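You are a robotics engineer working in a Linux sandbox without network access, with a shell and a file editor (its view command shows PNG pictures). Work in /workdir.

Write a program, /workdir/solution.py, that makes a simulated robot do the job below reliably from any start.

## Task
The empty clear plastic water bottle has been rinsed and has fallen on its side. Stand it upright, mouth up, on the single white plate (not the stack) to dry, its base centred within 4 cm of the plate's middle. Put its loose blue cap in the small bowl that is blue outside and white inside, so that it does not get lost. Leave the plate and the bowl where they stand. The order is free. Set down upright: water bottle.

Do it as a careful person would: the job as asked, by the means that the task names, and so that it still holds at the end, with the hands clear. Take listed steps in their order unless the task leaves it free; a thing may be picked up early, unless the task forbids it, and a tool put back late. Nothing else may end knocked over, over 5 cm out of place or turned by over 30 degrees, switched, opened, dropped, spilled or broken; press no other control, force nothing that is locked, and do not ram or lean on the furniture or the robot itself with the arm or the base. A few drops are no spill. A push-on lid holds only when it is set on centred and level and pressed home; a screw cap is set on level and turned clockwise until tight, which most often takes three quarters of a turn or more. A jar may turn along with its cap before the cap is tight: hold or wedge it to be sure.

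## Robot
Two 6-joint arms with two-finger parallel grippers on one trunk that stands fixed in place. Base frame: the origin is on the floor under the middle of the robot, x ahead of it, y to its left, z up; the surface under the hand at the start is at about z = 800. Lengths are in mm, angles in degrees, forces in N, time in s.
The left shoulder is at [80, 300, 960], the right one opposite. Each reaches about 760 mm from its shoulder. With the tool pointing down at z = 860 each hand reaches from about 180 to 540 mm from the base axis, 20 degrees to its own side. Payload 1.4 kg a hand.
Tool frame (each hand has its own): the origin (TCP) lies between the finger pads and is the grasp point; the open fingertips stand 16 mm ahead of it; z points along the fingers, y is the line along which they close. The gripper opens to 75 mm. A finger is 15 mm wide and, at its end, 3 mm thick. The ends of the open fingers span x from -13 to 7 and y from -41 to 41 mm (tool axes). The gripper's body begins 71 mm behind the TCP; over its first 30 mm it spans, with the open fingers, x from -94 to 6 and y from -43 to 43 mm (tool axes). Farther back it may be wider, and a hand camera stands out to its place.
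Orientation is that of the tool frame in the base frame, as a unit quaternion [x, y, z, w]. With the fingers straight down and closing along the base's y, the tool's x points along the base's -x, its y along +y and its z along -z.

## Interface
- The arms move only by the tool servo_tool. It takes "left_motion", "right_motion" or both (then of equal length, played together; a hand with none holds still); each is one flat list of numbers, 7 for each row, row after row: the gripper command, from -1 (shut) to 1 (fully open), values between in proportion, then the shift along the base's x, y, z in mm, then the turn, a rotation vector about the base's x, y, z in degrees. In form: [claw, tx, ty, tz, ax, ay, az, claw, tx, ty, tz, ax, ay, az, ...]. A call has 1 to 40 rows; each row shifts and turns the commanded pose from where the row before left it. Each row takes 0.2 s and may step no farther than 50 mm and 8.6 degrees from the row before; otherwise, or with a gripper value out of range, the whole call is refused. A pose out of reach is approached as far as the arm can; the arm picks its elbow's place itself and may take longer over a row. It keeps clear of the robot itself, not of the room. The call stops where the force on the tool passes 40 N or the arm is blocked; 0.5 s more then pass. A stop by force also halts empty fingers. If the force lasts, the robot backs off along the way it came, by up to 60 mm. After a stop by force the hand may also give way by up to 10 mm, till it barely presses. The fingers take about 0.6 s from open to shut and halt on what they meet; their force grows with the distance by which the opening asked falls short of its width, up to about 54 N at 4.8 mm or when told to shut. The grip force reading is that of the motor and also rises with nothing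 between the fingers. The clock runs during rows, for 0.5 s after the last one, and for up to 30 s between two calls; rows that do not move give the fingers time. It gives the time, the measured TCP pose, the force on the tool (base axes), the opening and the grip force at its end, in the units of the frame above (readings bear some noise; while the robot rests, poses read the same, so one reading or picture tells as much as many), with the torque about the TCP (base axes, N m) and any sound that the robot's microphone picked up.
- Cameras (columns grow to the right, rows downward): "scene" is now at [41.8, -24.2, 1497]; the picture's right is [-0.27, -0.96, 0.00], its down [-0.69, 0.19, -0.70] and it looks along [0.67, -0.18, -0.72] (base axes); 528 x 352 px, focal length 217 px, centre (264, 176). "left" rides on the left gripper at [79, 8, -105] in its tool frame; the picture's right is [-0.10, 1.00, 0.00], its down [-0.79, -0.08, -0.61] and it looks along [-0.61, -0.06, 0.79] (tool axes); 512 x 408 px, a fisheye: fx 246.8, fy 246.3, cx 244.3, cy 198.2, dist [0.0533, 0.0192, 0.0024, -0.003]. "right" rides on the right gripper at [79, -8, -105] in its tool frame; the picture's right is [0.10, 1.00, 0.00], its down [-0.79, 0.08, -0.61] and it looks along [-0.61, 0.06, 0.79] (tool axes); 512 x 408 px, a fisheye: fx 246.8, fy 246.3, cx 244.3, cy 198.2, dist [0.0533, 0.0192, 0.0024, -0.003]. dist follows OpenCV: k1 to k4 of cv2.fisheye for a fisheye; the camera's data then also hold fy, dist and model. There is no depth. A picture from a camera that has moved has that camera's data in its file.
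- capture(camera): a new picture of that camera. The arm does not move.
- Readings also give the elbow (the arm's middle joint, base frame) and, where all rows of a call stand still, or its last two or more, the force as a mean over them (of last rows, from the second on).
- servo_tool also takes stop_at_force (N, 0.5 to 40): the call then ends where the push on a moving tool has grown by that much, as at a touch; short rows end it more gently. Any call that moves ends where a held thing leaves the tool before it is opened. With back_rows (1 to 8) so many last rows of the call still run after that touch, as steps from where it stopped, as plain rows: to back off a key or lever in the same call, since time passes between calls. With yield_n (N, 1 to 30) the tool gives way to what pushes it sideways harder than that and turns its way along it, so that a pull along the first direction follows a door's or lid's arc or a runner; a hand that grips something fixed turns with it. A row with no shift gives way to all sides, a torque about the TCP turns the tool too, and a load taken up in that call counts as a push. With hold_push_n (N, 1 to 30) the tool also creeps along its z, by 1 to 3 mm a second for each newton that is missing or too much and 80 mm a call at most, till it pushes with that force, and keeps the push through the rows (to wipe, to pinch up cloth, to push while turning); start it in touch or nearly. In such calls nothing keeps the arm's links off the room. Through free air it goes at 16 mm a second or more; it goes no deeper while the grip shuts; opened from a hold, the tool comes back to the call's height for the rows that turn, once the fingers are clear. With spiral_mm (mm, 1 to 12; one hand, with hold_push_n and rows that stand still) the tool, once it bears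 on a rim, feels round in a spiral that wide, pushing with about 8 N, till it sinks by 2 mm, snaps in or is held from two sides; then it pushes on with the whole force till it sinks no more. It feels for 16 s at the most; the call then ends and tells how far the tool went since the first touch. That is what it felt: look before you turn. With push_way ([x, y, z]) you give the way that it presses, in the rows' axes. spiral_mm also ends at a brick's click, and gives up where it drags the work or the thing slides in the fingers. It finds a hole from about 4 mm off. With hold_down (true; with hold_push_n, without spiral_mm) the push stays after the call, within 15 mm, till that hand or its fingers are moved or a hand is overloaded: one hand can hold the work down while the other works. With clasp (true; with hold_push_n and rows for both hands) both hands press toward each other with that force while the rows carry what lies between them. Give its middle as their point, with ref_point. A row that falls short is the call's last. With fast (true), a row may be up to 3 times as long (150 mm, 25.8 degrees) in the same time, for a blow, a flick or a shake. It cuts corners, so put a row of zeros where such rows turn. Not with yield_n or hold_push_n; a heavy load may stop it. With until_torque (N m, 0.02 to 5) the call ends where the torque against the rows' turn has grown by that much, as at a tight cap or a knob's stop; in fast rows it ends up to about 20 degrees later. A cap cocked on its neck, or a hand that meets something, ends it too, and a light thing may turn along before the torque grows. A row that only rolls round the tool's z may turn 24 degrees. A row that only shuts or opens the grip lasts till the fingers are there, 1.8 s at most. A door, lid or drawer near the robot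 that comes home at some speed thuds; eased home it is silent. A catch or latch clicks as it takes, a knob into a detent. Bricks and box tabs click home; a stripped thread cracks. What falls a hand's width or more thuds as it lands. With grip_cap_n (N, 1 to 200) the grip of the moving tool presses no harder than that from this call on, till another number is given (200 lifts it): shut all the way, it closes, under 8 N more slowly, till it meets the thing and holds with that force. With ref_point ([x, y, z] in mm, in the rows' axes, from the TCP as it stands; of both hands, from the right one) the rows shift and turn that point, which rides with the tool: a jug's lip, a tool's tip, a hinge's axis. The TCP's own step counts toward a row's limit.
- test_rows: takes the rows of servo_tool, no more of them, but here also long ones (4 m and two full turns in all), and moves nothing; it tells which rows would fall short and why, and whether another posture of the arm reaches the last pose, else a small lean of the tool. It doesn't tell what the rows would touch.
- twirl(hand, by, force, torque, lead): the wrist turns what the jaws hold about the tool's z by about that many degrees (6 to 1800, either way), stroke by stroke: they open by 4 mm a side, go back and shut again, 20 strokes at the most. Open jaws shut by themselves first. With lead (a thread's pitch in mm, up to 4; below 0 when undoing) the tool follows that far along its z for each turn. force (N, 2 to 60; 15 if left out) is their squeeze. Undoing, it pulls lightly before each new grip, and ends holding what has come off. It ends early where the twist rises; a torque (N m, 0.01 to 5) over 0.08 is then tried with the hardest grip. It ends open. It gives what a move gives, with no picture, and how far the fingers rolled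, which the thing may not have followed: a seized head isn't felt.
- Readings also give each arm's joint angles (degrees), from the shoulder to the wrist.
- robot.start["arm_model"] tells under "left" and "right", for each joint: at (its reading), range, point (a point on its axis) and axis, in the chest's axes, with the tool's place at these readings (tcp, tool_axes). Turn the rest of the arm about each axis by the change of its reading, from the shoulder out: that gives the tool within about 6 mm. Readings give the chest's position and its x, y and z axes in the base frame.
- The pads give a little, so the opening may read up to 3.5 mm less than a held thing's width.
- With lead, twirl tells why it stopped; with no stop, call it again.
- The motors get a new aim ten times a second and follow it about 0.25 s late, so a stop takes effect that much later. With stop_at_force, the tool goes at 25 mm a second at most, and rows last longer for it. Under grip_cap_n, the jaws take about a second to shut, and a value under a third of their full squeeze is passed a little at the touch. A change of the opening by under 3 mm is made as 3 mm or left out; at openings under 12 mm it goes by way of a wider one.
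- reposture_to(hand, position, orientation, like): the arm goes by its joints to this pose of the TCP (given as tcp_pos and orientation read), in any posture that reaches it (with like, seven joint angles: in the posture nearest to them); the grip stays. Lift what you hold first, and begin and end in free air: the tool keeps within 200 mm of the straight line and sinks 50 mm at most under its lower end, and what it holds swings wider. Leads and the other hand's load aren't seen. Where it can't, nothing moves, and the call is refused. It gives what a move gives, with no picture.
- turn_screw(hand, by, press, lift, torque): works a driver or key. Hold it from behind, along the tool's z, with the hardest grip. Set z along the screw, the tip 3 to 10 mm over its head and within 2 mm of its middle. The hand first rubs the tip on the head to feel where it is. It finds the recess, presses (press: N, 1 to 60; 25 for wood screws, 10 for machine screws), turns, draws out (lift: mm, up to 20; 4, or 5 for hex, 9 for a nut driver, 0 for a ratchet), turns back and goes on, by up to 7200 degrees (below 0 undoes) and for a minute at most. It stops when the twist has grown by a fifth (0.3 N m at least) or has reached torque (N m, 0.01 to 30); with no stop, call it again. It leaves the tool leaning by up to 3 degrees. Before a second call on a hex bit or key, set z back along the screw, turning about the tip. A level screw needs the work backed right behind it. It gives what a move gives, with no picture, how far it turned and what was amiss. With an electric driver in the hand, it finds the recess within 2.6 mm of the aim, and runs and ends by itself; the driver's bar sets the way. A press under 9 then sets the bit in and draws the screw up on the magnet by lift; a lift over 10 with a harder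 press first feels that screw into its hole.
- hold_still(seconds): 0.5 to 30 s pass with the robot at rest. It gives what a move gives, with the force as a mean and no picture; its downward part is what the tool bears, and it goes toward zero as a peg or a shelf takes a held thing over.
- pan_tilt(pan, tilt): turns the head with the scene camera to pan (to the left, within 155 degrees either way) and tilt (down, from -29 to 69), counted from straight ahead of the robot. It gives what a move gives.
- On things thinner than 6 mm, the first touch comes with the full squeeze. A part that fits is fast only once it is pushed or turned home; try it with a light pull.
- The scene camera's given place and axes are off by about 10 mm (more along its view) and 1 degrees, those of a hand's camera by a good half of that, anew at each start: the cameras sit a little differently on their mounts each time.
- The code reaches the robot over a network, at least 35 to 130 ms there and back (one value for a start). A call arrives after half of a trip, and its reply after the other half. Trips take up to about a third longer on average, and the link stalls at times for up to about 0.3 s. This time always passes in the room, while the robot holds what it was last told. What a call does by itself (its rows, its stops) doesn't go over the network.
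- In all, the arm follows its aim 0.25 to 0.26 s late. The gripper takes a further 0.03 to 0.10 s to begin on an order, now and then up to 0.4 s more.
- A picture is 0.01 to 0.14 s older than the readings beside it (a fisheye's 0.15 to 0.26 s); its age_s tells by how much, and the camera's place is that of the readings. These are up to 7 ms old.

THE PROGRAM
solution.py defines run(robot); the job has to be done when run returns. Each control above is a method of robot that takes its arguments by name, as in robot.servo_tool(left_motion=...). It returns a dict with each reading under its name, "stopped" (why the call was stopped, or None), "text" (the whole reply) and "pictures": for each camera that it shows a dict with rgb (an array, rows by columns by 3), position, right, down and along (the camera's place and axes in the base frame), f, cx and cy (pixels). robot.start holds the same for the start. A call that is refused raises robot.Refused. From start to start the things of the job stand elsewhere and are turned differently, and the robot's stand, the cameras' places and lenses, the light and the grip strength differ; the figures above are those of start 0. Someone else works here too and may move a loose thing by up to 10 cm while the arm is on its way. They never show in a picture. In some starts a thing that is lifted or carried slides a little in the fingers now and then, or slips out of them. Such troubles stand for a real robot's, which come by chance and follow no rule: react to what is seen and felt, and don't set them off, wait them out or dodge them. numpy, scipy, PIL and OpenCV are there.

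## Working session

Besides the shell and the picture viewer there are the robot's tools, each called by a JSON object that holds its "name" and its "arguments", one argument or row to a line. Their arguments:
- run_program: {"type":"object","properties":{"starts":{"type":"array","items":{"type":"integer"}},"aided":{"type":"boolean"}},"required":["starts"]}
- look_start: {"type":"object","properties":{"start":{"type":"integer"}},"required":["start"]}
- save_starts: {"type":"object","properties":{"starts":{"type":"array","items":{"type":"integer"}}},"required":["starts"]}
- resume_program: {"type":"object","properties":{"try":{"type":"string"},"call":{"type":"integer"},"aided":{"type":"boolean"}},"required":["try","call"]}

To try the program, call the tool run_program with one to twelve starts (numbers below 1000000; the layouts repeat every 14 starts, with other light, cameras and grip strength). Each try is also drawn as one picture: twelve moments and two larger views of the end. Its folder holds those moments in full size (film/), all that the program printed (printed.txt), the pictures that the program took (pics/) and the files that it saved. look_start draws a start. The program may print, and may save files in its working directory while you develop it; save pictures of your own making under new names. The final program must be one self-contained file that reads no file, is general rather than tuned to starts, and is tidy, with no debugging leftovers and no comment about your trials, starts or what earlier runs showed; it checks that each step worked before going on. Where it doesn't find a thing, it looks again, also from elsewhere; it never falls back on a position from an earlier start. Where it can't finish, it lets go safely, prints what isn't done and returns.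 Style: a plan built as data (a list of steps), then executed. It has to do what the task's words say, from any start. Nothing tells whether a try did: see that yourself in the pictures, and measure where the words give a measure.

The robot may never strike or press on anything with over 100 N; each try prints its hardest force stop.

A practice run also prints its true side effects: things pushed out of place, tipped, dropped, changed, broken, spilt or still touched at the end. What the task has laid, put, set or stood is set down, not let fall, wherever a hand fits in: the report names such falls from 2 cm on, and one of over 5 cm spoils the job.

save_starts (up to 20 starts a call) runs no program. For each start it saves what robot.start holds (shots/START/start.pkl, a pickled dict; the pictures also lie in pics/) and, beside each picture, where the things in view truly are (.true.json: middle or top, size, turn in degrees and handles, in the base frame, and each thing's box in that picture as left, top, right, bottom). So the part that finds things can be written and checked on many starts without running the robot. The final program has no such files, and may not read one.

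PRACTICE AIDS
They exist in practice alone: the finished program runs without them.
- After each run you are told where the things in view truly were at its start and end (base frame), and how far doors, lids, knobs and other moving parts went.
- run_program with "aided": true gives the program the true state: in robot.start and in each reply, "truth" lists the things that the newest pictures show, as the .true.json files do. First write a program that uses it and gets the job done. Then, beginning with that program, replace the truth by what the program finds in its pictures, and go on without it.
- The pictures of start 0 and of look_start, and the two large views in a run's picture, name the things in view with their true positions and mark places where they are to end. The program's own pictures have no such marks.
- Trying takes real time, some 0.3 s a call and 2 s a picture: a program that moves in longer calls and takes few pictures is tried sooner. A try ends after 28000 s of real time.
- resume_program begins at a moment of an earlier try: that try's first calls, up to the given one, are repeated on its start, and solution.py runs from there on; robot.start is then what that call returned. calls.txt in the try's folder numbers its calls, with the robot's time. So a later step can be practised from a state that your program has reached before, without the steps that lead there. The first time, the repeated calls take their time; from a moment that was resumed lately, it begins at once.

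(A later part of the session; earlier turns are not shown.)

```bash
cd /workdir && cat parts/e_job.py parts/f_steps.py
```

```text
# ---------------------------------------------------------------- grasps

Grasp = namedtuple("Grasp", "inward slant flip")


def bottle_grasp_pose(bottle, grasp):
    """The tool comes in across the bottle, slanted towards its base; flip -1 puts the camera on the mouth's side."""
    inward = unit(grasp.inward - (grasp.inward @ bottle.axis)[..., None] * bottle.axis)
    cos, sin = np.cos(np.radians(grasp.slant)), np.sin(np.radians(grasp.slant))
    z, x = cos * inward - sin * bottle.axis, -grasp.flip * (cos * bottle.axis + sin * inward)
    return bottle.at(GRIP_HEIGHT) - 5 * z, np.stack([x, np.cross(z, x), z], -1)


def standing_pose(held, base, yaw):
    """The tool's pose that stands the held bottle (tool frame) on the point base, the fingers pointing along yaw."""
    rot = swing_onto(held.axis, UP)
    rot = turn((np.asarray(yaw)[..., None] - np.degrees(np.arctan2(rot[1, 2], rot[0, 2]))) * UP) @ rot
    return base - rot @ held.at(BASE), rot


def best_standing_yaw(arm, held, base):
    """The heading from which the arm can stand the bottle there and withdraw, and the slack that this leaves."""
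    yaws = arm.bearing(base) + np.arange(-180, 180, 5)
    pos, rot = standing_pose(held, base, yaws)
    slack = np.min([arm.slack(pos + shift, rot) for shift in (0, 55 * UP, -70 * rot[..., 2])], 0)
    room = arm.room.clearance(placed(hand_points(OPEN), pos, rot), mind_bottle=False)
    slack = np.minimum(slack, room - 2).clip(max=8)
    best = np.argmax(slack - 0.03 * np.abs(arm.joints(pos, rot)[:, 4]))
    return yaws[best], slack[best]


def plan_bottle_grasp(arms, room):
    """The arm and the grasp that leave most room, from which the bottle can also be stood on the plate."""
    bottle, options = room.bottle, []
    sunk = np.clip(bottle.hull()[:, 2].min() - COUNTER, -12, 12) * UP
    inwards = circle([0, 0, 0], bottle.axis, 1.0, 90)
    for arm in arms:
        for slant, flip, handicap in ((12, 1, 0), (20, 1, 2), (20, -1, 8)):
            pos, rot = bottle_grasp_pose(bottle, Grasp(inwards, slant, flip))
            standing = best_standing_yaw(arm, bottle.seen_from(pos[0], rot[0]), room.plate_floor())[1]
            slack = np.minimum(arm.slack(pos, rot), arm.slack(pos - 45 * rot[..., 2], rot)).clip(max=standing)
            clear = room.clearance(placed(hand_points(OPEN), pos - sunk, rot), mind_bottle=False).clip(max=10)
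            merit = 2 * np.minimum(slack, clear) + slack + clear - 6 * inwards[:, 2] - handicap
            best = np.argmax(merit)
            options.append((merit[best], min(slack[best], clear[best]), arm, Grasp(inwards[best], slant, flip)))
    _, margin, arm, grasp = max(options, key=lambda option: option[0])
    if margin < -4:
        raise Setback("no grasp reaches the bottle")
    return arm, grasp


def cap_grasp_pose(cap, rot, above):
    """The cap between the ends of the fingers, which stay that far above what it lies on."""
    height = above - CAP_HEIGHT / 2 - (np.array(FINGER_OUTLINE) @ np.swapaxes(rot, -1, -2))[..., 2].min(-1)
    ahead = (2.5 * rot[..., 2, 0] - height) / rot[..., 2, 2]
    return cap.centre + 2.5 * rot[..., 0] - ahead[..., None] * rot[..., 2], rot


def plan_cap_pose(arms, room, cap, gap):
    """The arm and the orientation that leave most room round a cap at that place."""
    options = []
    angles = [(yaw, lean) for yaw in range(-90, 91, 10) for lean in (15, 22, 30, 38)]
    for arm in arms:
        pos, rot = cap_grasp_pose(cap, np.array([pointing(arm.bearing(cap.centre) + a, b) for a, b in angles]), 2)
        slack = np.min([arm.slack(pos, rot), arm.slack(pos + 60 * UP, rot),
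                        arm.slack(*arm.facing(room.bowl.at(-30), pointing(arm.bearing(room.bowl.centre), 15), 0))
                        * np.ones(len(pos)) + 5], 0).clip(max=6)
        clear = room.clearance(placed(hand_points(gap), pos, rot), floor=0).clip(max=20)
        merit = 3 * slack + clear - np.abs(angles) @ [0.03, 0.15]
        options.append((merit.max(), slack[np.argmax(merit)], arm, rot[np.argmax(merit)]))
    _, slack, arm, rot = max(options, key=lambda option: option[0])
    if slack < -4:
        raise Setback("no grasp reaches the cap")
    return arm, rot


# ---------------------------------------------------------------- the job

# How each thing is looked for: its finder, the score that it must reach, the y beyond which the left hand looks,
# and the hand's stance: how far over the thing it aims, from what distance and with what lean.
Kind = namedtuple("Kind", "name find least divide rise distance lean")
PLATE = Kind("plate", partial(find_round, plate_score, COUNTER + PLATE_RIM), 0.5, -150, 40, 160, 38)
BOWL = Kind("bowl", partial(find_round, bowl_score, COUNTER + BOWL_RIM), 0.45, 50, -10, 110, 10)
CAP = Kind("cap", partial(find_round, cap_score, COUNTER + CAP_HEIGHT / 2), 0.42, 50, 0, 135, 10)
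BOTTLE = Kind("bottle", find_bottle, 0.33, -50, 0, 170, 15)
HEAD_POSES = ((-8, 55), (4, 60), (-22, 52))
SWEEP = [np.array([x, y, COUNTER + 30.0]) for y in (-100, 100, -300, 300, -480) for x in (440, 600)]


class Job:
    """The steps of the job. Each checks its own result, and raises Setback if that is not right."""

    def __init__(self, robot):
        self.robot, self.room = robot, Room()
        self.arms = [Arm(robot, name, self.room) for name in ("left", "right")]
        self.arm, self.hints, self.surveys, self.taken_from = self.arms[0], {}, 0, None

    def use(self, arm):
        if arm is not self.arm:
            self.arm.park()
        self.arm = arm
        return arm

    def overview(self):
        return View(self.robot.capture(camera="scene")["pictures"]["scene"])

    def survey(self):
        """Note from the head camera, with the arms out of the way, where each thing seems to be."""
        for arm in self.arms:
            arm.park()
        pan, tilt = HEAD_POSES[self.surveys % len(HEAD_POSES)]
        self.robot.pan_tilt(pan=pan, tilt=tilt)
        self.surveys += 1
        view = self.overview()
        for kind in (PLATE, BOWL, BOTTLE, CAP):
            self.hints[kind] = [fit for fit in kind.find(view) if fit.score > 0.4 * kind.least]
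            setattr(self.room, kind.name, next(iter(self.hints[kind]), None))
            if kind is BOTTLE and self.room.bottle:
                view.hide(self.room.bottle.hull())

    def view_of(self, kind, spot):
        """Bring a hand to where it sees that spot without coming near anything, and look."""
        left, right = self.arms
        arm = self.arm if self.arm.claw == -1 else self.use(left if spot[1] > kind.divide else right)
        stances = [arm.facing(spot + kind.rise * UP, pointing(arm.bearing(spot) + yaw, kind.lean), kind.distance + back)
                   for back in (0, 50, 100) for yaw in (0, -35, 35)]
        arm.travel(*max(stances, key=lambda pose: min(self.room.clearance(placed(arm.points(), *pose)) - 35,
                                                      4 * arm.slack(*pose), 0)))
        return arm.look()

    def sight(self, kind, view, near):
        """Measure a thing that should be near that point, if this view shows it."""
        fits = kind.find(view, near, 150)
        if not fits or fits[0].score < kind.least:
            return None
        setattr(self.room, kind.name, fits[0])
        return fits[0]

    def seek(self, kind):
        """Look at a thing with a hand's camera: where it seemed to be, else all over the counter."""
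        known = getattr(self.room, kind.name)
        for spot in [fit.centre for fit in [*([known] if known else []), *self.hints[kind][1:3]]] + SWEEP:
            for _ in range(3):
                view = self.view_of(kind, spot)
                fit = self.sight(kind, view, spot)
                if not fit:
                    break
                if level_gap(fit.centre, spot) < 50:
                    return view
                spot = fit.centre
        raise Setback(f"the {kind.name} is not to be seen")

    def track(self, kind, view):
        """Measure a thing again from close by."""
        last = getattr(self.room, kind.name)
        if kind is BOTTLE:
            fit = fit_bottle(view, last, 8, 6)
        else:
            fit = refine(view, kind.find.args[0], Found(last.centre), 7, 1)
        if fit.score < kind.least:
            raise Setback(f"the {kind.name} is no longer where it was")
        setattr(self.room, kind.name, fit)
        return fit

    def check_grip(self, gaps, name):
        if not gaps[0] < self.arm.gap() < gaps[1]:
            raise Setback(f"the {name} is not in the fingers")

    # The cap

    def cap_is_in_bowl(self):
        view, bowl = self.seek(BOWL), self.room.bowl
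        cap = refine(view, cap_score, Found(bowl.at(BOWL_FLOOR + CAP_HEIGHT / 2 - BOWL_RIM)), [10, 10, 3], 8)
        return cap.score > CAP.least and level_gap(cap.centre, bowl.centre) < 35

    def find_cap(self):
        view = self.seek(CAP)
        if self.room.plate:
            self.sight(PLATE, view, self.room.plate.centre)

    def grasp_cap(self):
        arm, rot = plan_cap_pose(self.arms, self.room, self.room.cap, CAP_OPENING)
        self.use(arm).grip(CAP_OPENING)
        arm.travel(*cap_grasp_pose(self.room.cap, rot, 65))
        for above in (22, 1.5):
            arm.slide(*cap_grasp_pose(self.track(CAP, arm.look()), rot, above))
        self.track(CAP, arm.look())
        self.taken_from = pos, rot = arm.pose()
        self.cap_in_hand = self.room.cap.seen_from(pos, rot).centre * [1, 0, 1]
        arm.grip(0, CAP_SQUEEZE)
        self.check_grip(CAP_GAPS, "cap")
        arm.slide(*arm.facing(pos + 65 * UP, rot, 0), within=10)
        self.check_grip(CAP_GAPS, "cap")

    def lower_cap(self):
        arm = self.arm
        self.seek(BOWL)
        floor = self.room.bowl.at(BOWL_FLOOR - BOWL_RIM)
        rot = arm.facing(floor + 60 * UP, pointing(arm.bearing(floor), 18), 0)[1]

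        def pose(above):
            return self.room.bowl.centre + (BOWL_FLOOR - BOWL_RIM + CAP_HEIGHT / 2 + above) * UP - rot @ self.cap_in_hand, rot

        arm.slide(*pose(58), pace=20, within=4)
        self.track(BOWL, arm.look())
        arm.slide(*pose(3))
        self.check_grip(CAP_GAPS, "cap")

    def release_cap(self):
        arm = self.arm
        arm.grip(CAP_RELEASE)
        pos, rot = arm.pose()
        arm.slide(*arm.facing(pos + 75 * UP, rot, 0), within=10)
        arm.grip(OPEN)

    # The bottle

    def bottle_is_on_plate(self):
        view, plate = self.seek(PLATE), self.room.plate
        fits = find_bottle(view, plate.centre, PLATE_RADIUS, lying=False)
        if not fits or fits[0].score < BOTTLE.least:
            return False
        bottle = self.room.bottle = fits[0]
        return angle_between(bottle.axis, UP) < 7 and level_gap(bottle.at(BASE / 2), plate.centre) < 30

    def find_bottle(self):
        self.seek(BOTTLE)

    def grasp_bottle(self):
        arm, grasp = plan_bottle_grasp(self.arms, self.room)
        self.use(arm).travel(*arm.facing(*bottle_grasp_pose(self.room.bottle, grasp), 105))
        self.track(BOTTLE, arm.look())
        arm, grasp = plan_bottle_grasp([arm], self.room)
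        for distance in (52, 0):
            arm.slide(*arm.facing(*bottle_grasp_pose(self.room.bottle, grasp), distance))
            self.track(BOTTLE, arm.look())
        self.taken_from = pos, rot = arm.pose()
        held = self.room.bottle.seen_from(pos, rot)
        if np.linalg.norm(held.at(GRIP_HEIGHT) - [0, 0, 5]) > 14:
            raise Setback("the bottle is not between the fingers")
        arm.grip(0, BOTTLE_SQUEEZE)
        self.check_grip(BOTTLE_GAPS, "bottle")
        arm.load, self.room.bottle = Found(held.centre * [1, 0, 1], held.axis * [1, 0, 1]), None
        arm.slide(*arm.facing(pos + 58 * UP, rot, 0), within=10)
        self.held_bottle(arm.look())

    def held_bottle(self, view):
        """Measure how the bottle sits in the fingers now."""
        self.check_grip(BOTTLE_GAPS, "bottle")
        pos, rot = self.arm.pose()
        fit = max((fit_bottle(view, self.arm.load.carried(pos, rot), *doubt) for doubt in ((3, 3), (12, 12))),
                  key=lambda fit: fit.score)
        if fit.score < 0.15:
            raise Setback("the bottle has shifted in the fingers")
        self.arm.load = fit.seen_from(pos, rot)
        return fit

    def turn_bottle(self):
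        arm = self.arm
        self.overview()
        self.yaw, slack = best_standing_yaw(arm, arm.load, self.room.plate_floor())
        if slack < -5:
            raise Setback("the bottle cannot be stood from this grip")
        arm.travel(*standing_pose(arm.load, self.room.plate_floor() + 55 * UP, self.yaw))
        self.held_bottle(arm.look())
        self.overview()

    def lower_bottle(self):
        arm = self.arm
        for _ in range(4):
            arm.slide(*standing_pose(arm.load, self.room.plate_floor() + 20 * UP, self.yaw), pace=10, within=4)
            self.overview()
            if angle_between(self.held_bottle(arm.look()).axis, UP) < 2.5:
                break
        arm.touch_down(52)
        bottle = self.held_bottle(arm.look())
        if angle_between(bottle.axis, UP) > 6:
            raise Setback("the bottle leans")

    def release_bottle(self):
        arm = self.arm
        pos, rot = arm.pose()
        self.room.bottle, arm.load = arm.load.carried(pos, rot), None
        arm.grip(OPEN)
        arm.back_off(70)

    def recover(self):
        """Put down what is still held, and draw the hand away."""
        arm = self.arm
        if arm.claw == -1 and arm.gap() > 8:
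            pos, rot = self.taken_from
            arm.travel(*arm.facing(pos + 55 * UP, rot, 0))
            arm.slide(pos + 10 * UP, rot, within=4)
            arm.touch_down(40)
            arm.grip(min(arm.gap() + 15, OPEN))
        arm.load = None
        arm.back_off(70)
        arm.grip(OPEN)


Errand = namedtuple("Errand", "goal is_done steps")
PLAN = [
    Errand("put the cap in the bowl", Job.cap_is_in_bowl,
           [Job.find_cap, Job.grasp_cap, Job.lower_cap, Job.release_cap]),
    Errand("stand the bottle on the plate", Job.bottle_is_on_plate,
           [Job.find_bottle, Job.grasp_bottle, Job.turn_bottle, Job.lower_bottle, Job.release_bottle]),
]
ATTEMPTS = 3


def carry_out(job, errand):
    """Work at an errand until a look shows it done; after a setback, start from a new survey."""
    for _ in range(ATTEMPTS):
        try:
            if not job.hints:
                job.survey()
            if errand.is_done(job):
                return True
            for step in errand.steps:
                step(job)
            if errand.is_done(job):
                return True
            raise Setback("the result does not look right")
        except (Setback, job.robot.Refused) as setback:
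            print(f"Setback while trying to {errand.goal}: {setback}")
            job.hints = {}
            with suppress(Setback, job.robot.Refused):
                job.recover()
    return False


def run(robot):
    job = Job(robot)
    undone = [errand.goal for errand in PLAN if not carry_out(job, errand)]
    for arm in job.arms:
        with suppress(Setback, robot.Refused):
            arm.park()
    print(f"Not done: {'; '.join(undone)}" if undone else "Done.")
```

```bash
cd /workdir && cat parts/z_dev.py lib_dev.py /tmp/v.py /tmp/u.py /tmp/t.py
```

```text
# ---- development wrapper
import pickle, sys, time, traceback
np.set_printoptions(precision=1, suppress=True, linewidth=200)
LOG, TRUTH, STATE = [], {}, {}
def _caller():
    f, names = sys._getframe(2), []
    while f:
        if isinstance(f.f_locals.get('self'), Job) and f.f_code.co_name[0] not in '_<': names.append(f.f_code.co_name)
        f = f.f_back
    return '/'.join(names[::-1])
class Spy:
    def __init__(self, robot):
        self.r, self.Refused, self.start = robot, robot.Refused, robot.start
        STATE['last'] = robot.start; LOG.append(dict(tag='start', kw={}, reply=robot.start)); self.note(robot.start); self.n = 0
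    def note(self, r):
        for t in r.get('truth') or []:
            if t['name'] in ('water bottle', 'lid', 'side plate', 'rice bowl'):
                old = TRUTH.get(t['name'])
                if old and t['name'] in ('side plate', 'rice bowl') and np.linalg.norm(np.subtract(old['centre'], t['centre'])) > 2: print('   !! truth moved', t['name'], old['centre'], t['centre'])
                TRUTH[t['name']] = t
    def __getattr__(self, name):
        def call(**kw):
            assert self.n < 220, 'too long'
            tag = _caller(); r = getattr(self.r, name)(**kw); self.n += 1; STATE['n'] = self.n
            if 'left_tcp_pos' in r: STATE['last'] = r
            LOG.append(dict(tag=tag, name=name, kw=kw, reply=r, last={k: v for k, v in STATE['last'].items() if k not in ('pictures', 'text', 'truth')}, n=self.n)); self.note(r)
            if r.get('stopped'): print('   STOP', self.n, r['stopped'])
            for l in r.get('text', '').split('\n'):
                if 'sound' in l or 'heard' in l: print('   ', self.n, l)
            return r
        return call
def _truth(name):
    t = TRUTH.get({'plate': 'side plate', 'bowl': 'rice bowl', 'cap': 'lid', 'bottle': 'water bottle'}[name])
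    return (np.array(t['centre']) + [0, 0, {'plate': 9, 'bowl': 28}.get(name, 0)], t['tilt']) if t else (np.zeros(3), 0)
def _show(name, fit):
    if not fit: return f'{name} none'
    c, tilt = _truth(name); mid = fit.at((BASE + MOUTH) / 2) if name == 'bottle' else fit.centre
    return f"{name} {fit.score:.2f} at {mid.round()} " + (f"err {mid - c} " if TRUTH else '') + (f"tilt {angle_between(fit.axis, UP):.1f}/{tilt} hd {np.degrees(np.arctan2(fit.axis[1], fit.axis[0])):.0f}" if name == 'bottle' else '')
def _wrap(cls, name, after):
    inner = getattr(cls, name)
    def outer(self, *a, **k):
        try: out = inner(self, *a, **k)
        except Setback as e:
            if cls is Job: print(f'  {STATE.get("n")} {name} raised {e}')
            raise
        after(self, out, *a, **k); return out
    setattr(cls, name, outer)
def _moved(what):
    def after(arm, out, pos, rot, *a, **k):
        p, r = arm.pose()
        print(f"{STATE['n']} t{arm.readings['clock']:.0f} {arm.name} {what} {pos.round()} err {p - pos} {np.linalg.norm(turn_of(r @ rot.T)):.1f}deg slack {arm.slack(pos, rot):.0f} lean {angle_between(rot[:, 2], -UP):.0f} gap {arm.gap()}")
    return after
def _looked(arm, view):
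    LOG[-1].update(view=(view.pos, view.axes, view.hidden), pose=arm.pose(), skew=arm.skew, load=arm.load and vars(arm.load), room={k: v and vars(v) for k, v in vars(arm.room).items()})
    print(f"{STATE['n']}   look {LOG[-1]['tag']} skew {turn_of(arm.skew)}")
_wrap(Arm, 'slide', _moved('slide')); _wrap(Arm, 'travel', _moved('travel')); _wrap(Arm, 'look', _looked)
_wrap(Arm, 'grip', lambda arm, out, gap, *a: print(f"{STATE['n']} grip {gap} -> {arm.gap()} {arm.readings[arm.name + '_finger_force']}"))
_wrap(Arm, 'touch_down', lambda arm, out, d: print(f"{STATE['n']} touched", [round(e['last'][arm.name + '_tcp_pos'][2], 1) for e in LOG[-12:] if 'last' in e]))
_wrap(Job, 'sight', lambda job, out, kind, *a: print('     sight', _show(kind.name, out)))
_wrap(Job, 'track', lambda job, out, kind, *a: print('     track', _show(kind.name, out)))
_wrap(Job, 'held_bottle', lambda job, out, *a: print('     held', _show('bottle', out), 'grip', job.arm.load.at(GRIP_HEIGHT), 'slant', np.degrees(job.arm.load.axis[1:])))
_wrap(Job, 'survey', lambda job, out: [print('     hint', ' | '.join(_show(k.name, f) for f in h[:3])) for k, h in job.hints.items()])
_run = run
def run(robot):
    import io
    real, buf = sys.stdout, io.StringIO(); sys.stdout = buf
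    try: _run(Spy(robot))
    except Exception: traceback.print_exc(file=sys.stdout)
    finally:
        pickle.dump(LOG, open('log.pkl', 'wb')); sys.stdout = real; open('trace.txt', 'w').write(buf.getvalue())
        print('\n'.join(l[:200] for l in buf.getvalue().split('\n') if any(w in l for w in ('Setback', 'STOP', '!!', 'Done', 'Not done', 'Error', 'sound', 'File'))))
import pickle,json,os,numpy as np,cv2
def load(s):
    d=pickle.load(open(f'/workdir/shots/{s}/start.pkl','rb'))
    T={}
    for c in ['scene','left','right']:
        for t in json.load(open(f'/workdir/shots/{s}/pics/000_{c}.true.json'))['things']:
            T[t['name']]=t
    return d,T
def project(p,P):
    P=np.asarray(P,float)-np.asarray(p['position'])
    x=P@np.asarray(p['right']);y=P@np.asarray(p['down']);z=P@np.asarray(p['along'])
    if p.get('model')=='fisheye':
        r=np.hypot(x,y)+1e-9;t=np.arctan2(r,z);k=p['dist']
        td=t*(1+k[0]*t**2+k[1]*t**4+k[2]*t**6+k[3]*t**8)
        return p['cx']+p['f']*td*x/r,p['cy']+p['fy']*td*y/r
    return p['cx']+p['f']*x/z,p['cy']+p['f']*y/z
def ray(v,uv):
    d=(np.asarray(uv,float)-v.centre)/v.focal
    if v.dist is not None:
        r=np.linalg.norm(d,axis=-1,keepdims=True)+1e-9
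        ts=np.linspace(0,1.5,2000);t=np.interp(r,ts*np.polyval([*v.dist[::-1],1],ts*ts),ts)
        d=np.concatenate([d/r*np.sin(t),np.cos(t)],-1)
    else: d=np.concatenate([d,np.ones(d.shape[:-1]+(1,))],-1)
    return d@v.axes.T
def draw(v,sets,scale=2,crop=None):
    im=cv2.resize(np.ascontiguousarray(v.rgb[...,::-1]).astype(np.uint8),None,fx=scale,fy=scale,interpolation=cv2.INTER_CUBIC)
    for P,col in sets:
        for u in v.pixels(np.asarray(P).reshape(-1,3)):
            cv2.circle(im,tuple(int(round(x)) for x in (u+.5)*scale-.5),1,col,-1)
    if crop is not None:
        x0,y0,x1,y1=[int(c*scale) for c in crop];im=im[max(y0,0):y1,max(x0,0):x1]
    return im
def sheet(ims,n,path='/tmp/m.png'):
    h=max(i.shape[0] for i in ims);w=max(i.shape[1] for i in ims)
    ims=[cv2.copyMakeBorder(i,0,h-i.shape[0],0,w-i.shape[1],0) for i in ims]
    while len(ims)%n: ims.append(np.zeros_like(ims[0]))
    cv2.imwrite(path,np.vstack([np.hstack(ims[i:i+n]) for i in range(0,len(ims),n)]))
STARTS=[s for s in range(20) if s not in (9,10)]
def showlog(run,tags,n=3,scale=1.0):
    L=pickle.load(open(f'/workdir/runs/{run}/log.pkl','rb'));ims=[]
    for t,r,s in L:
        if t in tags:
            for p in r['pictures'].values():
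                im=cv2.resize(np.ascontiguousarray(p['rgb'][...,::-1]),None,fx=scale,fy=scale,interpolation=cv2.INTER_CUBIC);cv2.putText(im,t,(5,20),0,0.6,(0,255,255),2);ims.append(im)
    sheet(ims,n)
def pics(run,tags=None):
    L=pickle.load(open(f'/workdir/runs/{run}/log.pkl','rb'));out=[]
    for t,r,s in L:
        if r.get('pictures') and t!='start' and (tags is None or t in tags):
            for c,p in r['pictures'].items(): out.append((t,p,{x['name']:x for x in r.get('truth',[])},s))
    return out
def handpose(s,h):
    from scipy.spatial.transform import Rotation
    return np.array(s[h+'_tcp_pos']),Rotation.from_quat(s[h+'_orientation']).as_matrix()
def loadlog(run): return pickle.load(open(f'/workdir/runs/{run}/log.pkl','rb'))
def entry(L,n): return [e for e in L if e.get('n')==n][0]
def viewof(e):
    from clean import View
    v=View(list(e['reply']['pictures'].values())[0])
    if 'view' in e: v.pos,v.axes,v.hidden=e['view'][0],e['view'][1],e['view'][2].copy()
    return v
def truthof(e): return {t['name']:t for t in e['reply'].get('truth') or []}
def show(run,ns,n=3,scale=1.0):
    L=loadlog(run);ims=[]
    for k in ns:
        e=entry(L,k);im=draw(viewof(e),[],scale);cv2.putText(im,f"{k} {e['tag'][:30]}",(5,20),0,0.6,(0,255,255),2);ims.append(im)
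    sheet(ims,n)
import sys;sys.path.insert(0,'/workdir')
from lib_dev import *
ims=[]
for a in sys.argv[2:]:
    run,ns=a.split(':');L=loadlog(run)
    for k in ns.split(','):
        if k.isdigit(): es=[entry(L,int(k))]
        else: es=[e for e in L[1:] if e['name']=='capture' and k in e['tag']]
        for e in es:
            im=draw(viewof(e),[],0.95);cv2.putText(im,f"{run[4:]} {e['n']} {e['tag'][:22]}",(5,20),0,0.6,(0,255,255),2);ims.append(im)
sheet(ims,int(sys.argv[1]))
import sys,re,glob,time;sys.path.insert(0,'/workdir')
from lib_dev import *
from clean import *
np.set_printoptions(precision=1,suppress=True,linewidth=200)
for run in sys.argv[1:]:
    L=loadlog(run);looks=[e for e in L if 'view' in e];skew={};last={}
    for i,e in enumerate(looks):
        h=e['kw']['camera'];pos,rot=e['pose'];read=rot@e['skew'].T;v=viewof(e).seen_from(pos,rot)
        sk=skew.get(h,np.eye(3));doubt=3.5 if h not in last else min(1.2+np.linalg.norm(turn_of(read@last[h].T))/40,3)
        sk=skew[h]=read.T@room_turn(v.carried(pos,read@sk),doubt)@read@sk;last[h]=read
        if not e['load']:
            if e['tag']=='grasp_bottle': ref=(v,fit_bottle(v,Found(**e['room']['bottle']).seen_from(pos,rot),8,6))
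            if 'bottle' in e['tag']: print(run,e['n'],e['tag'][:12],turn_of(e['skew']),turn_of(sk))
            continue
        t=time.time();f=follow_label(*ref,v);T=truthof(e)['water bottle'];w=f.carried(pos,read@sk)
        print(run,e['n'],e['tag'][:12],turn_of(e['skew']),turn_of(sk),f'{f.score:.2f} grip',f.at(GRIP_HEIGHT),'slant',np.degrees(f.axis[1:]),f"tilt {angle_between(w.axis,UP):.1f}/{T['tilt']}",w.at(17.5)-T['centre'],f'{time.time()-t:.1f}s')
import sys,time;sys.path.insert(0,'/workdir')
from lib_dev import *
from clean import *
np.set_printoptions(precision=1,suppress=True,linewidth=200)
class R: pass
for s in [0,1,2,3,8,13]:
    d,T=load(s);r=R();r.start=d;t=time.time();job=Job(r);room=job.room
    room.plate=Found(np.array(T['side plate']['centre'])+9*UP);room.bowl=Found(np.array(T['rice bowl']['centre'])+28*UP);room.cap=Found(T['lid']['centre'])
    ti=np.radians(T['water bottle']['tilt']);ax=np.array([0,-np.sin(ti),np.cos(ti)]);room.bottle=Found(np.array(T['water bottle']['centre'])-21*ax,ax)
    t1=time.time();arm,g=plan_bottle_grasp(job.arms,room);pos,rot=bottle_grasp_pose(room.bottle,g);t2=time.time()
    print(s,arm.name,g,pos,arm.slack(pos,rot),best_standing_yaw(arm,room.bottle.seen_from(pos,rot),room.plate_floor()),arm.bearing(room.plate.centre),t1-t,t2-t1)
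    arm,rot=plan_cap_pose(job.arms,room,room.cap,54);pos,rot=cap_grasp_pose(room.cap,rot,1.5);print('  ',arm.name,pos,arm.joints(pos,rot),room.cap.seen_from(pos,rot).centre,angle_between(rot[:,2],-UP))
    if s==0:
      for hd in range(0,360,20):
        room.bottle=Found([480,30,840],heading(hd))
        try:
            arm,g=plan_bottle_grasp(job.arms,room);pos,rot=bottle_grasp_pose(room.bottle,g);print('     ',hd,arm.name,g,arm.slack(pos,rot),best_standing_yaw(arm,room.bottle.seen_from(pos,rot),room.plate_floor()))
        except Setback as e: print('     ',hd,e)
    v=View(d['pictures']['scene']);t=time.time();print([(k.name,[round(f.score,2) for f in k.find(v)]) for k in (PLATE,BOWL,BOTTLE,CAP)],time.time()-t)
```

View /workdir/start0/pics/000_scene.png

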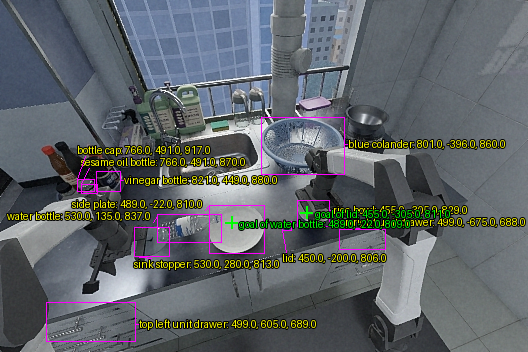

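```bash
cd /workdir && ls runs && ls runs/008_start2 && cat runs/008_start2/trace.txt && cat runs/008_start0/trace.txt
```

```text
002_start1
003_start3
004_start1
004_start8
005_start3
006_start3
007_start3
008_start0
008_start1
008_start2
008_start4
008_start5
008_start6
calls.txt
film
film.png
log.pkl
pics
printed.txt
solution.py
trace.txt
1 t2 left travel [ 330.  435. 1000.] err [ 0.2 -0.6 -1.5] 0.4deg slack 13 lean 15 gap 75.1
2 t5 right travel [ 330. -435. 1000.] err [-0.4  0.2 -1.4] 0.3deg slack 13 lean 15 gap 75.1
     hint plate 0.60 at [586. -60. 827.] err [-14.5 -10.7   8.3]  | plate 0.60 at [593. -58. 822.] err [-8.4 -9.3  2.7]  | plate 0.58 at [597. -57. 818.] err [-4.1 -8.5 -0.8] 
     hint bowl 0.93 at [ 515. -437.  859.] err [-12.6 -11.5   1.8]  | bowl 0.93 at [ 514. -434.  861.] err [-14.   -8.9   4.4]  | bowl 0.92 at [ 512. -435.  862.] err [-16.5 -10.4   4.7] 
     hint bottle 0.45 at [576.  90. 844.] err [-4.1 -6.2  3.3] tilt 89.5/87 hd -85 | bottle 0.44 at [572.  90. 848.] err [-7.6 -6.3  6.8] tilt 91.4/87 hd -83 | bottle 0.42 at [589.  89. 830.] err [  8.5  -7.  -11.4] tilt 93.2/87 hd -84
     hint cap 0.78 at [ 492. -261.  806.] err [ -8.4 -10.7  -0.2]  | cap 0.47 at [ 501. -425.  805.] err [   1.3 -175.    -0.6]  | cap 0.44 at [ 494. -436.  803.] err [  -5.8 -185.7   -2.6] 
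5 t10 right travel [ 494. -430.  957.] err [-1.3  1.3  1.6] 0.1deg slack 3 lean 11 gap 75.1
6   look cap_is_in_bowl/seek/view_of skew [-0.8  0.2  1.2]
     sight bowl 0.79 at [ 531. -424.  858.] err [2.8 0.9 0.7] 
7 t13 right travel [ 468. -263.  939.] err [ 0.1  0.9 -2.1] 0.2deg slack 13 lean 10 gap 75.1
8   look find_cap/seek/view_of skew [0.5 0.3 1. ]
     sight cap 0.73 at [ 503. -249.  803.] err [ 2.6  0.7 -2.7] 
     sight plate 0.85 at [599. -53. 824.] err [-1.6 -3.8  4.9] 
9 grip 54.0 -> 54.1 0.0
10 t17 right travel [ 480. -252.  879.] err [ 1.  -0.5 -1.2] 0.3deg slack 32 lean 15 gap 54.1
11   look grasp_cap skew [0.4 0.3 1.1]
     track cap 0.67 at [ 502. -248.  803.] err [ 1.6  2.  -3.1] 
13 t20 right slide [ 490. -249.  836.] err [-0.5  0.9 -1.5] 0.4deg slack 40 lean 15 gap 54.1
14   look grasp_cap skew [0.6 0.3 1.1]
     track cap 0.56 at [ 502. -248.  805.] err [ 1.9  2.  -1.5] 
15 t22 right slide [ 496. -249.  817.] err [-0.4 -0.4  0.5] 0.3deg slack 42 lean 15 gap 54.1
16   look grasp_cap skew [0.4 0.4 1. ]
     track cap 0.46 at [ 502. -249.  805.] err [ 2.2  1.  -1.3] 
17 grip 0 -> 30.9 14.0
18 t27 right slide [ 496. -249.  882.] err [-3.3 -0.9 -1.7] 0.8deg slack 30 lean 15 gap 30.9
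19 t30 right travel [ 507. -418.  955.] err [-0.7  0.5 -0.1] 0.2deg slack 5 lean 13 gap 30.9
20   look lower_cap/seek/view_of skew [-0.2  0.2  1. ]
     sight bowl 0.72 at [ 530. -427.  859.] err [ 1.5 -2.4  1.6] 
21 t33 right slide [ 523. -425.  886.] err [ 0.8 -0.7 -1.8] 0.4deg slack 28 lean 18 gap 30.9
22   look lower_cap skew [-0.8  0.8  0.4]
     track bowl 0.78 at [ 530. -428.  858.] err [ 2. -3.  1.] 
24 t37 right slide [ 523. -426.  830.] err [-0.5  0.2 -0.7] 0.1deg slack 39 lean 18 gap 30.9
25 grip 39.0 -> 38.8 0.1
26 t40 right slide [ 522. -426.  904.] err [-0.8  0.6 -4. ] 1.0deg slack 25 lean 18 gap 38.8
27 grip 75.0 -> 74.8 0.0
28 t43 right travel [ 506. -421.  955.] err [-0.1 -1.5  0.6] 0.2deg slack 6 lean 13 gap 74.8
29   look cap_is_in_bowl/seek/view_of skew [ 0.  -0.   0.8]
     sight bowl 0.81 at [ 530. -428.  857.] err [ 1.9 -2.9 -0.3] 
30 t46 right travel [ 330. -435. 1000.] err [-0.6 -0.8 -0.3] 0.2deg slack 13 lean 15 gap 74.8
31 t50 left travel [517.   1. 990.] err [-1.1  0.3  0.8] 0.3deg slack 31 lean 38 gap 75.1
32   look bottle_is_on_plate/seek/view_of skew [-0.8  0.7  3.6]
     sight plate 0.71 at [599. -53. 825.] err [-2.2 -3.8  5.9] 
33 t54 left travel [ 517.  129. 1003.] err [ 0.  -0.5  1.7] 0.5deg slack 2 lean 21 gap 75.1
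34   look find_bottle/seek/view_of skew [-0.5  0.9  3.7]
     sight bottle 0.44 at [581.  97. 842.] err [0.8 0.7 1.5] tilt 86.7/87 hd -90
35 t60 left travel [534.  75. 941.] err [-1.   0.9 -0.1] 0.3deg slack 10 lean 27 gap 75.1
36   look grasp_bottle skew [1.5 0.3 4.2]
     track bottle 0.64 at [577.  95. 842.] err [-3.3 -0.5  1.3] tilt 86.9/87 hd -91
38 t63 left slide [556.  82. 895.] err [-1.2  0.2 -0.3] 0.4deg slack 11 lean 24 gap 75.1
39   look grasp_bottle skew [1.4 0.3 4.1]
     track bottle 0.68 at [578.  99. 844.] err [-1.6  2.6  2.6] tilt 87.3/87 hd -90
40 t65 left slide [577.  93. 848.] err [0.1 0.3 1.1] 0.3deg slack 11 lean 24 gap 75.1
41   look grasp_bottle skew [1.  0.3 4. ]
     track bottle 0.63 at [580.  98. 843.] err [-0.3  1.9  2.2] tilt 86.7/87 hd -91
42 grip 0 -> 61.2 4.9
43 t70 left slide [577.  94. 907.] err [-2.7  1.6  0.5] 0.8deg slack 5 lean 26 gap 61.2
44   look grasp_bottle skew [ 1.5 -0.3  4.8]
     held bottle 0.47 at [577. 100. 903.] err [-0.2 -0.4  0.4] tilt 86.2/87 hd -92 grip [-0.7  0.9  4.9] slant [ -0.6 -12.5]
46 t77 left travel [594. -51. 972.] err [-0.3  0.6  0.1] 0.5deg slack 55 lean 77 gap 61.2
47   look turn_bottle skew [-0.5  1.2  4.2]
     held bottle 0.50 at [597. -54. 966.] err [-2.  -5.6  4.3] tilt 1.9/3 hd -31 grip [ 0.6 -1.2  4.8] slant [ -0.3 -12.5]
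49 t80 left slide [596. -49. 939.] err [-0.5 -0.6  0.8] 0.5deg slack 46 lean 77 gap 61.5
51   look lower_bottle skew [0.2 1.3 4.1]
     held bottle 0.40 at [598. -54. 934.] err [-0.5 -3.   5. ] tilt 0.2/1 hd 128 grip [-0.2 -1.5  5.1] slant [ -1.  -12.9]
58 touched [972.5, 972.5, 939.4, 939.4, 939.4, 935.3, 930.0, 926.0, 923.8, 923.5, 923.4, 923.8]
59   look lower_bottle skew [0.7 2.  3.7]
     held bottle 0.38 at [601. -55. 918.] err [-0.3 -2.9  4.9] tilt 1.3/1 hd -7 grip [ 0.4 -0.9  5. ] slant [ -0.9 -10.9]
60 grip 75.0 -> 75.1 0.0
62 t93 left slide [541. -12. 938.] err [0.7 1.  1.4] 0.5deg slack 35 lean 78 gap 75.1
63 t96 left travel [516.   1. 991.] err [0.4 0.8 2.3] 0.2deg slack 35 lean 38 gap 75.1
64   look bottle_is_on_plate/seek/view_of skew [0.2 2.5 3. ]
     sight plate 0.62 at [594. -53. 821.] err [-6.7 -4.4  2.3] 
65 t101 left travel [ 330.  435. 1000.] err [-0.4 -1.4 -0.1] 0.4deg slack 16 lean 15 gap 75.1
Done.
1 t2 left travel [ 330.  435. 1000.] err [-1.7 -2.  -3.7] 0.1deg slack 13 lean 15 gap 74.9
2 t5 right travel [ 330. -435. 1000.] err [-1.3  1.  -1.8] 0.4deg slack 13 lean 15 gap 74.9
     hint plate 0.61 at [463. -37. 818.] err [-25.9 -15.2  -0.7]  | plate 0.31 at [ 554. -356.  821.] err [  65.5 -334.     1.8]  | plate 0.31 at [ 583. -372.  818.] err [  94.3 -350.3   -0.9] 
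     hint bowl 0.79 at [ 436. -316.  857.] err [-19.4 -10.7   0. ]  | bowl 0.79 at [ 432. -314.  862.] err [-22.8  -8.8   4.8]  | bowl 0.25 at [ 652. -622.  859.] err [ 197.  -316.8    2. ] 
     hint bottle 0.44 at [506. 121. 833.] err [-23.8 -13.8  -3.9] tilt 91.4/89 hd -88 | bottle 0.27 at [505. 119. 838.] err [-24.9 -15.9   0.9] tilt 95.2/89 hd -71 | bottle 0.19 at [ 418. -302.  837.] err [-111.6 -436.8   -0.3] tilt 104.6/89 hd 85
     hint cap 0.81 at [ 429. -213.  805.] err [-21.1 -13.   -0.7]  | cap 0.42 at [ 413. -293.  805.] err [-37.5 -93.2  -0.6]  | cap 0.40 at [ 397. -327.  806.] err [ -52.8 -126.6   -0.3] 
5 t11 right travel [ 417. -315.  955.] err [-3.9  0.3  0. ] 0.6deg slack 15 lean 10 gap 74.9
6   look cap_is_in_bowl/seek/view_of skew [-1.3 -2.4 -2.8]
     sight bowl 0.61 at [ 456. -302.  852.] err [ 0.7  3.1 -4.9] 
7 t13 right travel [ 406. -218.  938.] err [ 1.5 -1.1  1.5] 0.3deg slack 16 lean 10 gap 74.9
8   look find_cap/seek/view_of skew [-2.7 -1.7 -2.8]
     sight cap 0.74 at [ 447. -198.  799.] err [-2.6  1.8 -6.7] 
     sight plate 0.85 at [482. -25. 821.] err [-7.4 -2.7  2.2] 
9 grip 54.0 -> 54.0 0.0
10 t19 right travel [ 445. -221.  875.] err [-0.  -1.2  0.9] 0.3deg slack 27 lean 15 gap 54.0
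11   look grasp_cap skew [ 3.3 -2.1 -3. ]
     track cap 0.64 at [ 451. -183.  779.] err [  1.5  17.1 -26.6] 
14 t24 right slide [ 450. -194.  812.] err [-0.8 -3.1  2.7] 0.8deg slack 29 lean 15 gap 54.0
15   look grasp_cap skew [ 2.7 -2.6 -2.8]
  15 track raised the cap is no longer where it was
Setback while trying to put the cap in the bowl: the cap is no longer where it was
17 t28 right slide [ 449. -215.  883.] err [-0.6  0.4 -0.4] 0.5deg slack 15 lean 15 gap 54.0
18 grip 75.0 -> 74.9 0.1
19 t34 right travel [ 330. -435. 1000.] err [ 0.1 -0.4  1.1] 0.3deg slack 10 lean 15 gap 74.9
     hint plate 0.63 at [466. -38. 820.] err [-22.7 -16.3   0.7]  | plate 0.34 at [ 571. -343.  817.] err [  81.9 -321.5   -1.7]  | plate 0.32 at [ 598. -369.  820.] err [ 109.1 -347.3    1. ] 
     hint bowl 0.82 at [ 442. -318.  857.] err [-13.1 -12.9  -0.3]  | bowl 0.82 at [ 438. -315.  863.] err [-16.9 -10.    6.2]  | bowl 0.21 at [ 659. -622.  863.] err [ 204.3 -316.9    6.1] 
     hint bottle 0.58 at [513. 120. 832.] err [-17.2 -14.8  -5.3] tilt 91.1/89 hd -89 | bottle 0.58 at [508. 119. 837.] err [-22.4 -15.9   0.1] tilt 90.8/89 hd -89 | bottle 0.51 at [519. 119. 825.] err [-11.3 -16.2 -11.9] tilt 89.0/89 hd -86
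     hint cap 0.82 at [ 435. -215.  806.] err [-15.4 -14.8  -0.2]  | cap 0.44 at [ 420. -297.  805.] err [-29.9 -96.5  -0.7]  | cap 0.43 at [ 408. -316.  805.] err [ -41.7 -116.    -0.6] 
22 t40 right travel [ 423. -317.  955.] err [-2.8  1.4 -1.1] 0.3deg slack 11 lean 10 gap 74.9
23   look cap_is_in_bowl/seek/view_of skew [-1.  -3.6 -3. ]
     sight bowl 0.62 at [ 458. -302.  854.] err [ 2.7  2.5 -3. ] 
24 t42 right travel [ 412. -220.  939.] err [1.7 1.3 0.6] 0.6deg slack 14 lean 10 gap 74.9
25   look find_cap/seek/view_of skew [-1.4 -4.  -2.9]
     sight cap 0.74 at [ 453. -200.  801.] err [ 3.1 -0.2 -4.7] 
     sight plate 0.85 at [487. -26. 822.] err [-1.6 -3.7  2.5] 
26 grip 54.0 -> 54.0 0.0
27 t48 right travel [ 451. -223.  877.] err [ 1.4  0.4 -0.7] 0.3deg slack 23 lean 15 gap 54.0
28   look grasp_cap skew [ 3.1 -2.3 -3. ]
     track cap 0.68 at [ 450. -184.  781.] err [ -0.1  16.4 -24.9] 
31 t53 right slide [ 449. -195.  814.] err [1.5 1.  0.9] 0.6deg slack 29 lean 15 gap 54.0
32   look grasp_cap skew [ 2.8 -2.8 -2.9]
  32 track raised the cap is no longer where it was
Setback while trying to put the cap in the bowl: the cap is no longer where it was
33 t55 right slide [ 448. -213.  882.] err [-4.5  1.8 -5.4] 2.1deg slack 17 lean 16 gap 54.0
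34 grip 75.0 -> 74.9 0.0
35 t62 right travel [ 330. -435. 1000.] err [ 1.3 -1.1 -0.4] 0.4deg slack 10 lean 15 gap 74.9
     hint plate 0.61 at [458. -34. 818.] err [-31.2 -12.   -0.6]  | plate 0.30 at [ 584. -382.  818.] err [  94.9 -359.8   -1.3]  | plate 0.29 at [654.  69. 817.] err [164.8  91.5  -2.3] 
     hint bowl 0.82 at [ 430. -312.  857.] err [-24.8  -7.3  -0.1]  | bowl 0.82 at [ 427. -311.  862.] err [-28.3  -5.6   4.9]  | bowl 0.20 at [ 647. -619.  856.] err [ 191.7 -314.2   -1.2] 
     hint bottle 0.72 at [506. 125. 829.] err [-24.   -9.9  -8.4] tilt 93.3/89 hd -87 | bottle 0.72 at [505. 125. 829.] err [-24.9 -10.   -7.5] tilt 93.5/89 hd -87 | bottle 0.62 at [515. 125. 817.] err [-15.4  -9.7 -20.2] tilt 92.0/89 hd -85
     hint cap 0.76 at [ 425. -209.  805.] err [-25.2  -9.4  -1. ]  | cap 0.43 at [ 398. -305.  804.] err [ -52.  -104.7   -1.6]  | cap 0.41 at [ 406. -288.  805.] err [-44.3 -88.   -0.7] 
38 t68 right travel [ 411. -312.  955.] err [-5.2 -1.8 -2.2] 0.5deg slack 12 lean 10 gap 74.9
39   look cap_is_in_bowl/seek/view_of skew [ 1.5 -1.6 -2.8]
     sight bowl 0.61 at [ 455. -307.  851.] err [-0.4 -1.9 -6.2] 
40 t70 right travel [ 402. -215.  938.] err [ 1.  -0.5  1. ] 0.5deg slack 17 lean 10 gap 74.9
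41   look find_cap/seek/view_of skew [-2. -4. -3.]
     sight cap 0.72 at [ 452. -198.  800.] err [ 2.3  1.7 -5.6] 
     sight plate 0.86 at [486. -25. 823.] err [-3.  -2.8  3.6] 
42 grip 54.0 -> 54.0 0.0
43 t76 right travel [ 450. -221.  876.] err [ 0.7 -0.2  0.2] 0.4deg slack 24 lean 15 gap 54.0
44   look grasp_cap skew [ 2.9 -2.3 -3.4]
     track cap 0.68 at [ 450. -190.  787.] err [ -0.2  10.2 -19.3] 
45 t78 right slide [ 449. -201.  820.] err [-0.3  1.1  0.7] 0.5deg slack 29 lean 15 gap 54.0
46   look grasp_cap skew [ 2.1 -2.5 -3.9]
  46 track raised the cap is no longer where it was
Setback while trying to put the cap in the bowl: the cap is no longer where it was
47 t81 right slide [ 448. -219.  888.] err [-1.7 -2.6 -3.3] 0.9deg slack 16 lean 16 gap 54.0
48 grip 75.0 -> 74.9 0.0
49 t87 right travel [ 330. -435. 1000.] err [ 1.3 -0.8  0.6] 0.2deg slack 10 lean 15 gap 74.9
     hint plate 0.62 at [463. -37. 818.] err [-26.1 -14.9  -0.7]  | plate 0.31 at [ 560. -354.  818.] err [  70.6 -332.4   -1.3]  | plate 0.30 at [ 582. -363.  818.] err [  93.1 -341.1   -0.9] 
     hint bowl 0.79 at [ 436. -316.  857.] err [-19.2 -11.4  -0.2]  | bowl 0.78 at [ 431. -314.  863.] err [-23.7  -9.4   5.8]  | bowl 0.23 at [ 651. -623.  860.] err [ 195.9 -317.6    2.5] 
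     hint bottle 0.48 at [508. 121. 833.] err [-22.4 -13.8  -3.6] tilt 92.1/89 hd -88 | bottle 0.30 at [506. 119. 838.] err [-24.4 -16.1   0.5] tilt 94.9/89 hd -71 | bottle 0.19 at [ 419. -302.  833.] err [-111.2 -436.9   -3.7] tilt 105.0/89 hd 86
     hint cap 0.79 at [ 430. -213.  805.] err [-20.4 -13.   -1.3]  | cap 0.41 at [ 415. -291.  805.] err [-34.6 -90.6  -1.1]  | cap 0.40 at [ 399. -324.  806.] err [ -51.1 -123.8   -0.3] 
52 t94 left travel [387.  26. 984.] err [1.  0.2 1.1] 0.3deg slack 45 lean 38 gap 74.9
53   look bottle_is_on_plate/seek/view_of skew [-0.8 -0.6  2.7]
     sight plate 0.60 at [488. -22. 819.] err [-1.1  0.2  0.4] 
54 t98 left travel [466. 154. 998.] err [-0.3  0.8  1.3] 0.2deg slack 2 lean 15 gap 74.9
55   look find_bottle/seek/view_of skew [-0.5  0.2  2.1]
     sight bottle 0.57 at [530. 138. 834.] err [-0.2  2.5 -2.8] tilt 87.9/89 hd -90
56 t104 left travel [501. 115. 939.] err [-0.8 -0.5  0.8] 0.5deg slack 4 lean 18 gap 74.9
57   look grasp_bottle skew [-1.4  0.2  1.9]
     track bottle 0.82 at [530. 139. 836.] err [-0.4  4.2 -0.6] tilt 88.5/89 hd -90
58 t106 left slide [516. 124. 891.] err [-1.4  0.4  1. ] 0.5deg slack 8 lean 17 gap 74.9
59   look grasp_bottle skew [0.3 0.3 2.4]
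     track bottle 0.81 at [528. 142. 837.] err [-1.8  6.8 -0.3] tilt 89.0/89 hd -90
60 t108 left slide [527. 136. 842.] err [ 0.8  0.8 -0.6] 0.5deg slack 21 lean 18 gap 74.9
61   look grasp_bottle skew [-0.6  0.4  2.2]
     track bottle 0.72 at [529. 141. 836.] err [-0.5  5.8 -1.1] tilt 88.6/89 hd -91
62 grip 0 -> 57.4 10.3
63 t114 left slide [528. 137. 899.] err [-1.4  0.9 -5.4] 0.6deg slack 9 lean 18 gap 57.4
64   look grasp_bottle skew [-1.   0.6  2. ]
     held bottle 0.45 at [529. 139. 887.] err [ 2.   2.9 -3.6] tilt 86.2/89 hd -87 grip [-4.7  1.3  5.6] slant [  3.8 -14.1]
66 t121 left travel [482. -19. 969.] err [-1.3  2.1 -1.5] 0.7deg slack 39 lean 76 gap 57.4
67   look turn_bottle skew [-0.6 -0.3  2.8]
     held bottle 0.23 at [493. -31. 965.] err [ 12.7 -12.7  -2.8] tilt 6.8/5 hd -101 grip [-7.2 -3.9 17.2] slant [ -1.4 -10.9]
69 t124 left slide [476.  -8. 933.] err [-0.5 -1.2 -1. ] 0.2deg slack 30 lean 79 gap 57.4
71   look lower_bottle skew [-1.4 -0.2  2.6]
     held bottle 0.23 at [488. -23. 932.] err [ 13.5 -11.2  -1.1] tilt 0.6/2 hd 114 grip [-7.6 -4.2 17.1] slant [ -1.2 -11.4]
79 touched [967.2, 932.1, 932.1, 932.1, 927.0, 923.0, 919.6, 916.2, 912.4, 912.5, 912.4, 912.7]
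80   look lower_bottle skew [-1.  -0.7  3. ]
     held bottle 0.28 at [490. -24. 912.] err [ 13.8 -11.4  -1.7] tilt 0.6/3 hd -165 grip [-6.8 -4.2 17.1] slant [-1.7 -9.3]
81 grip 75.0 -> 74.9 0.1
82 t136 left slide [421.  32. 921.] err [-1.1  2.6 -4.2] 1.2deg slack 14 lean 80 gap 74.9
83 t139 left travel [409.  37. 986.] err [-0.5  0.3 -0.2] 0.3deg slack 43 lean 38 gap 74.9
84   look bottle_is_on_plate/seek/view_of skew [-0.6 -0.6  2.4]
     sight plate 0.60 at [489. -23. 819.] err [ 0.1 -0.9  0.2] 
85 t144 left travel [ 330.  435. 1000.] err [-2.6 -0.4 -1.6] 0.4deg slack 12 lean 15 gap 74.9
Not done: put the cap in the bowl
```

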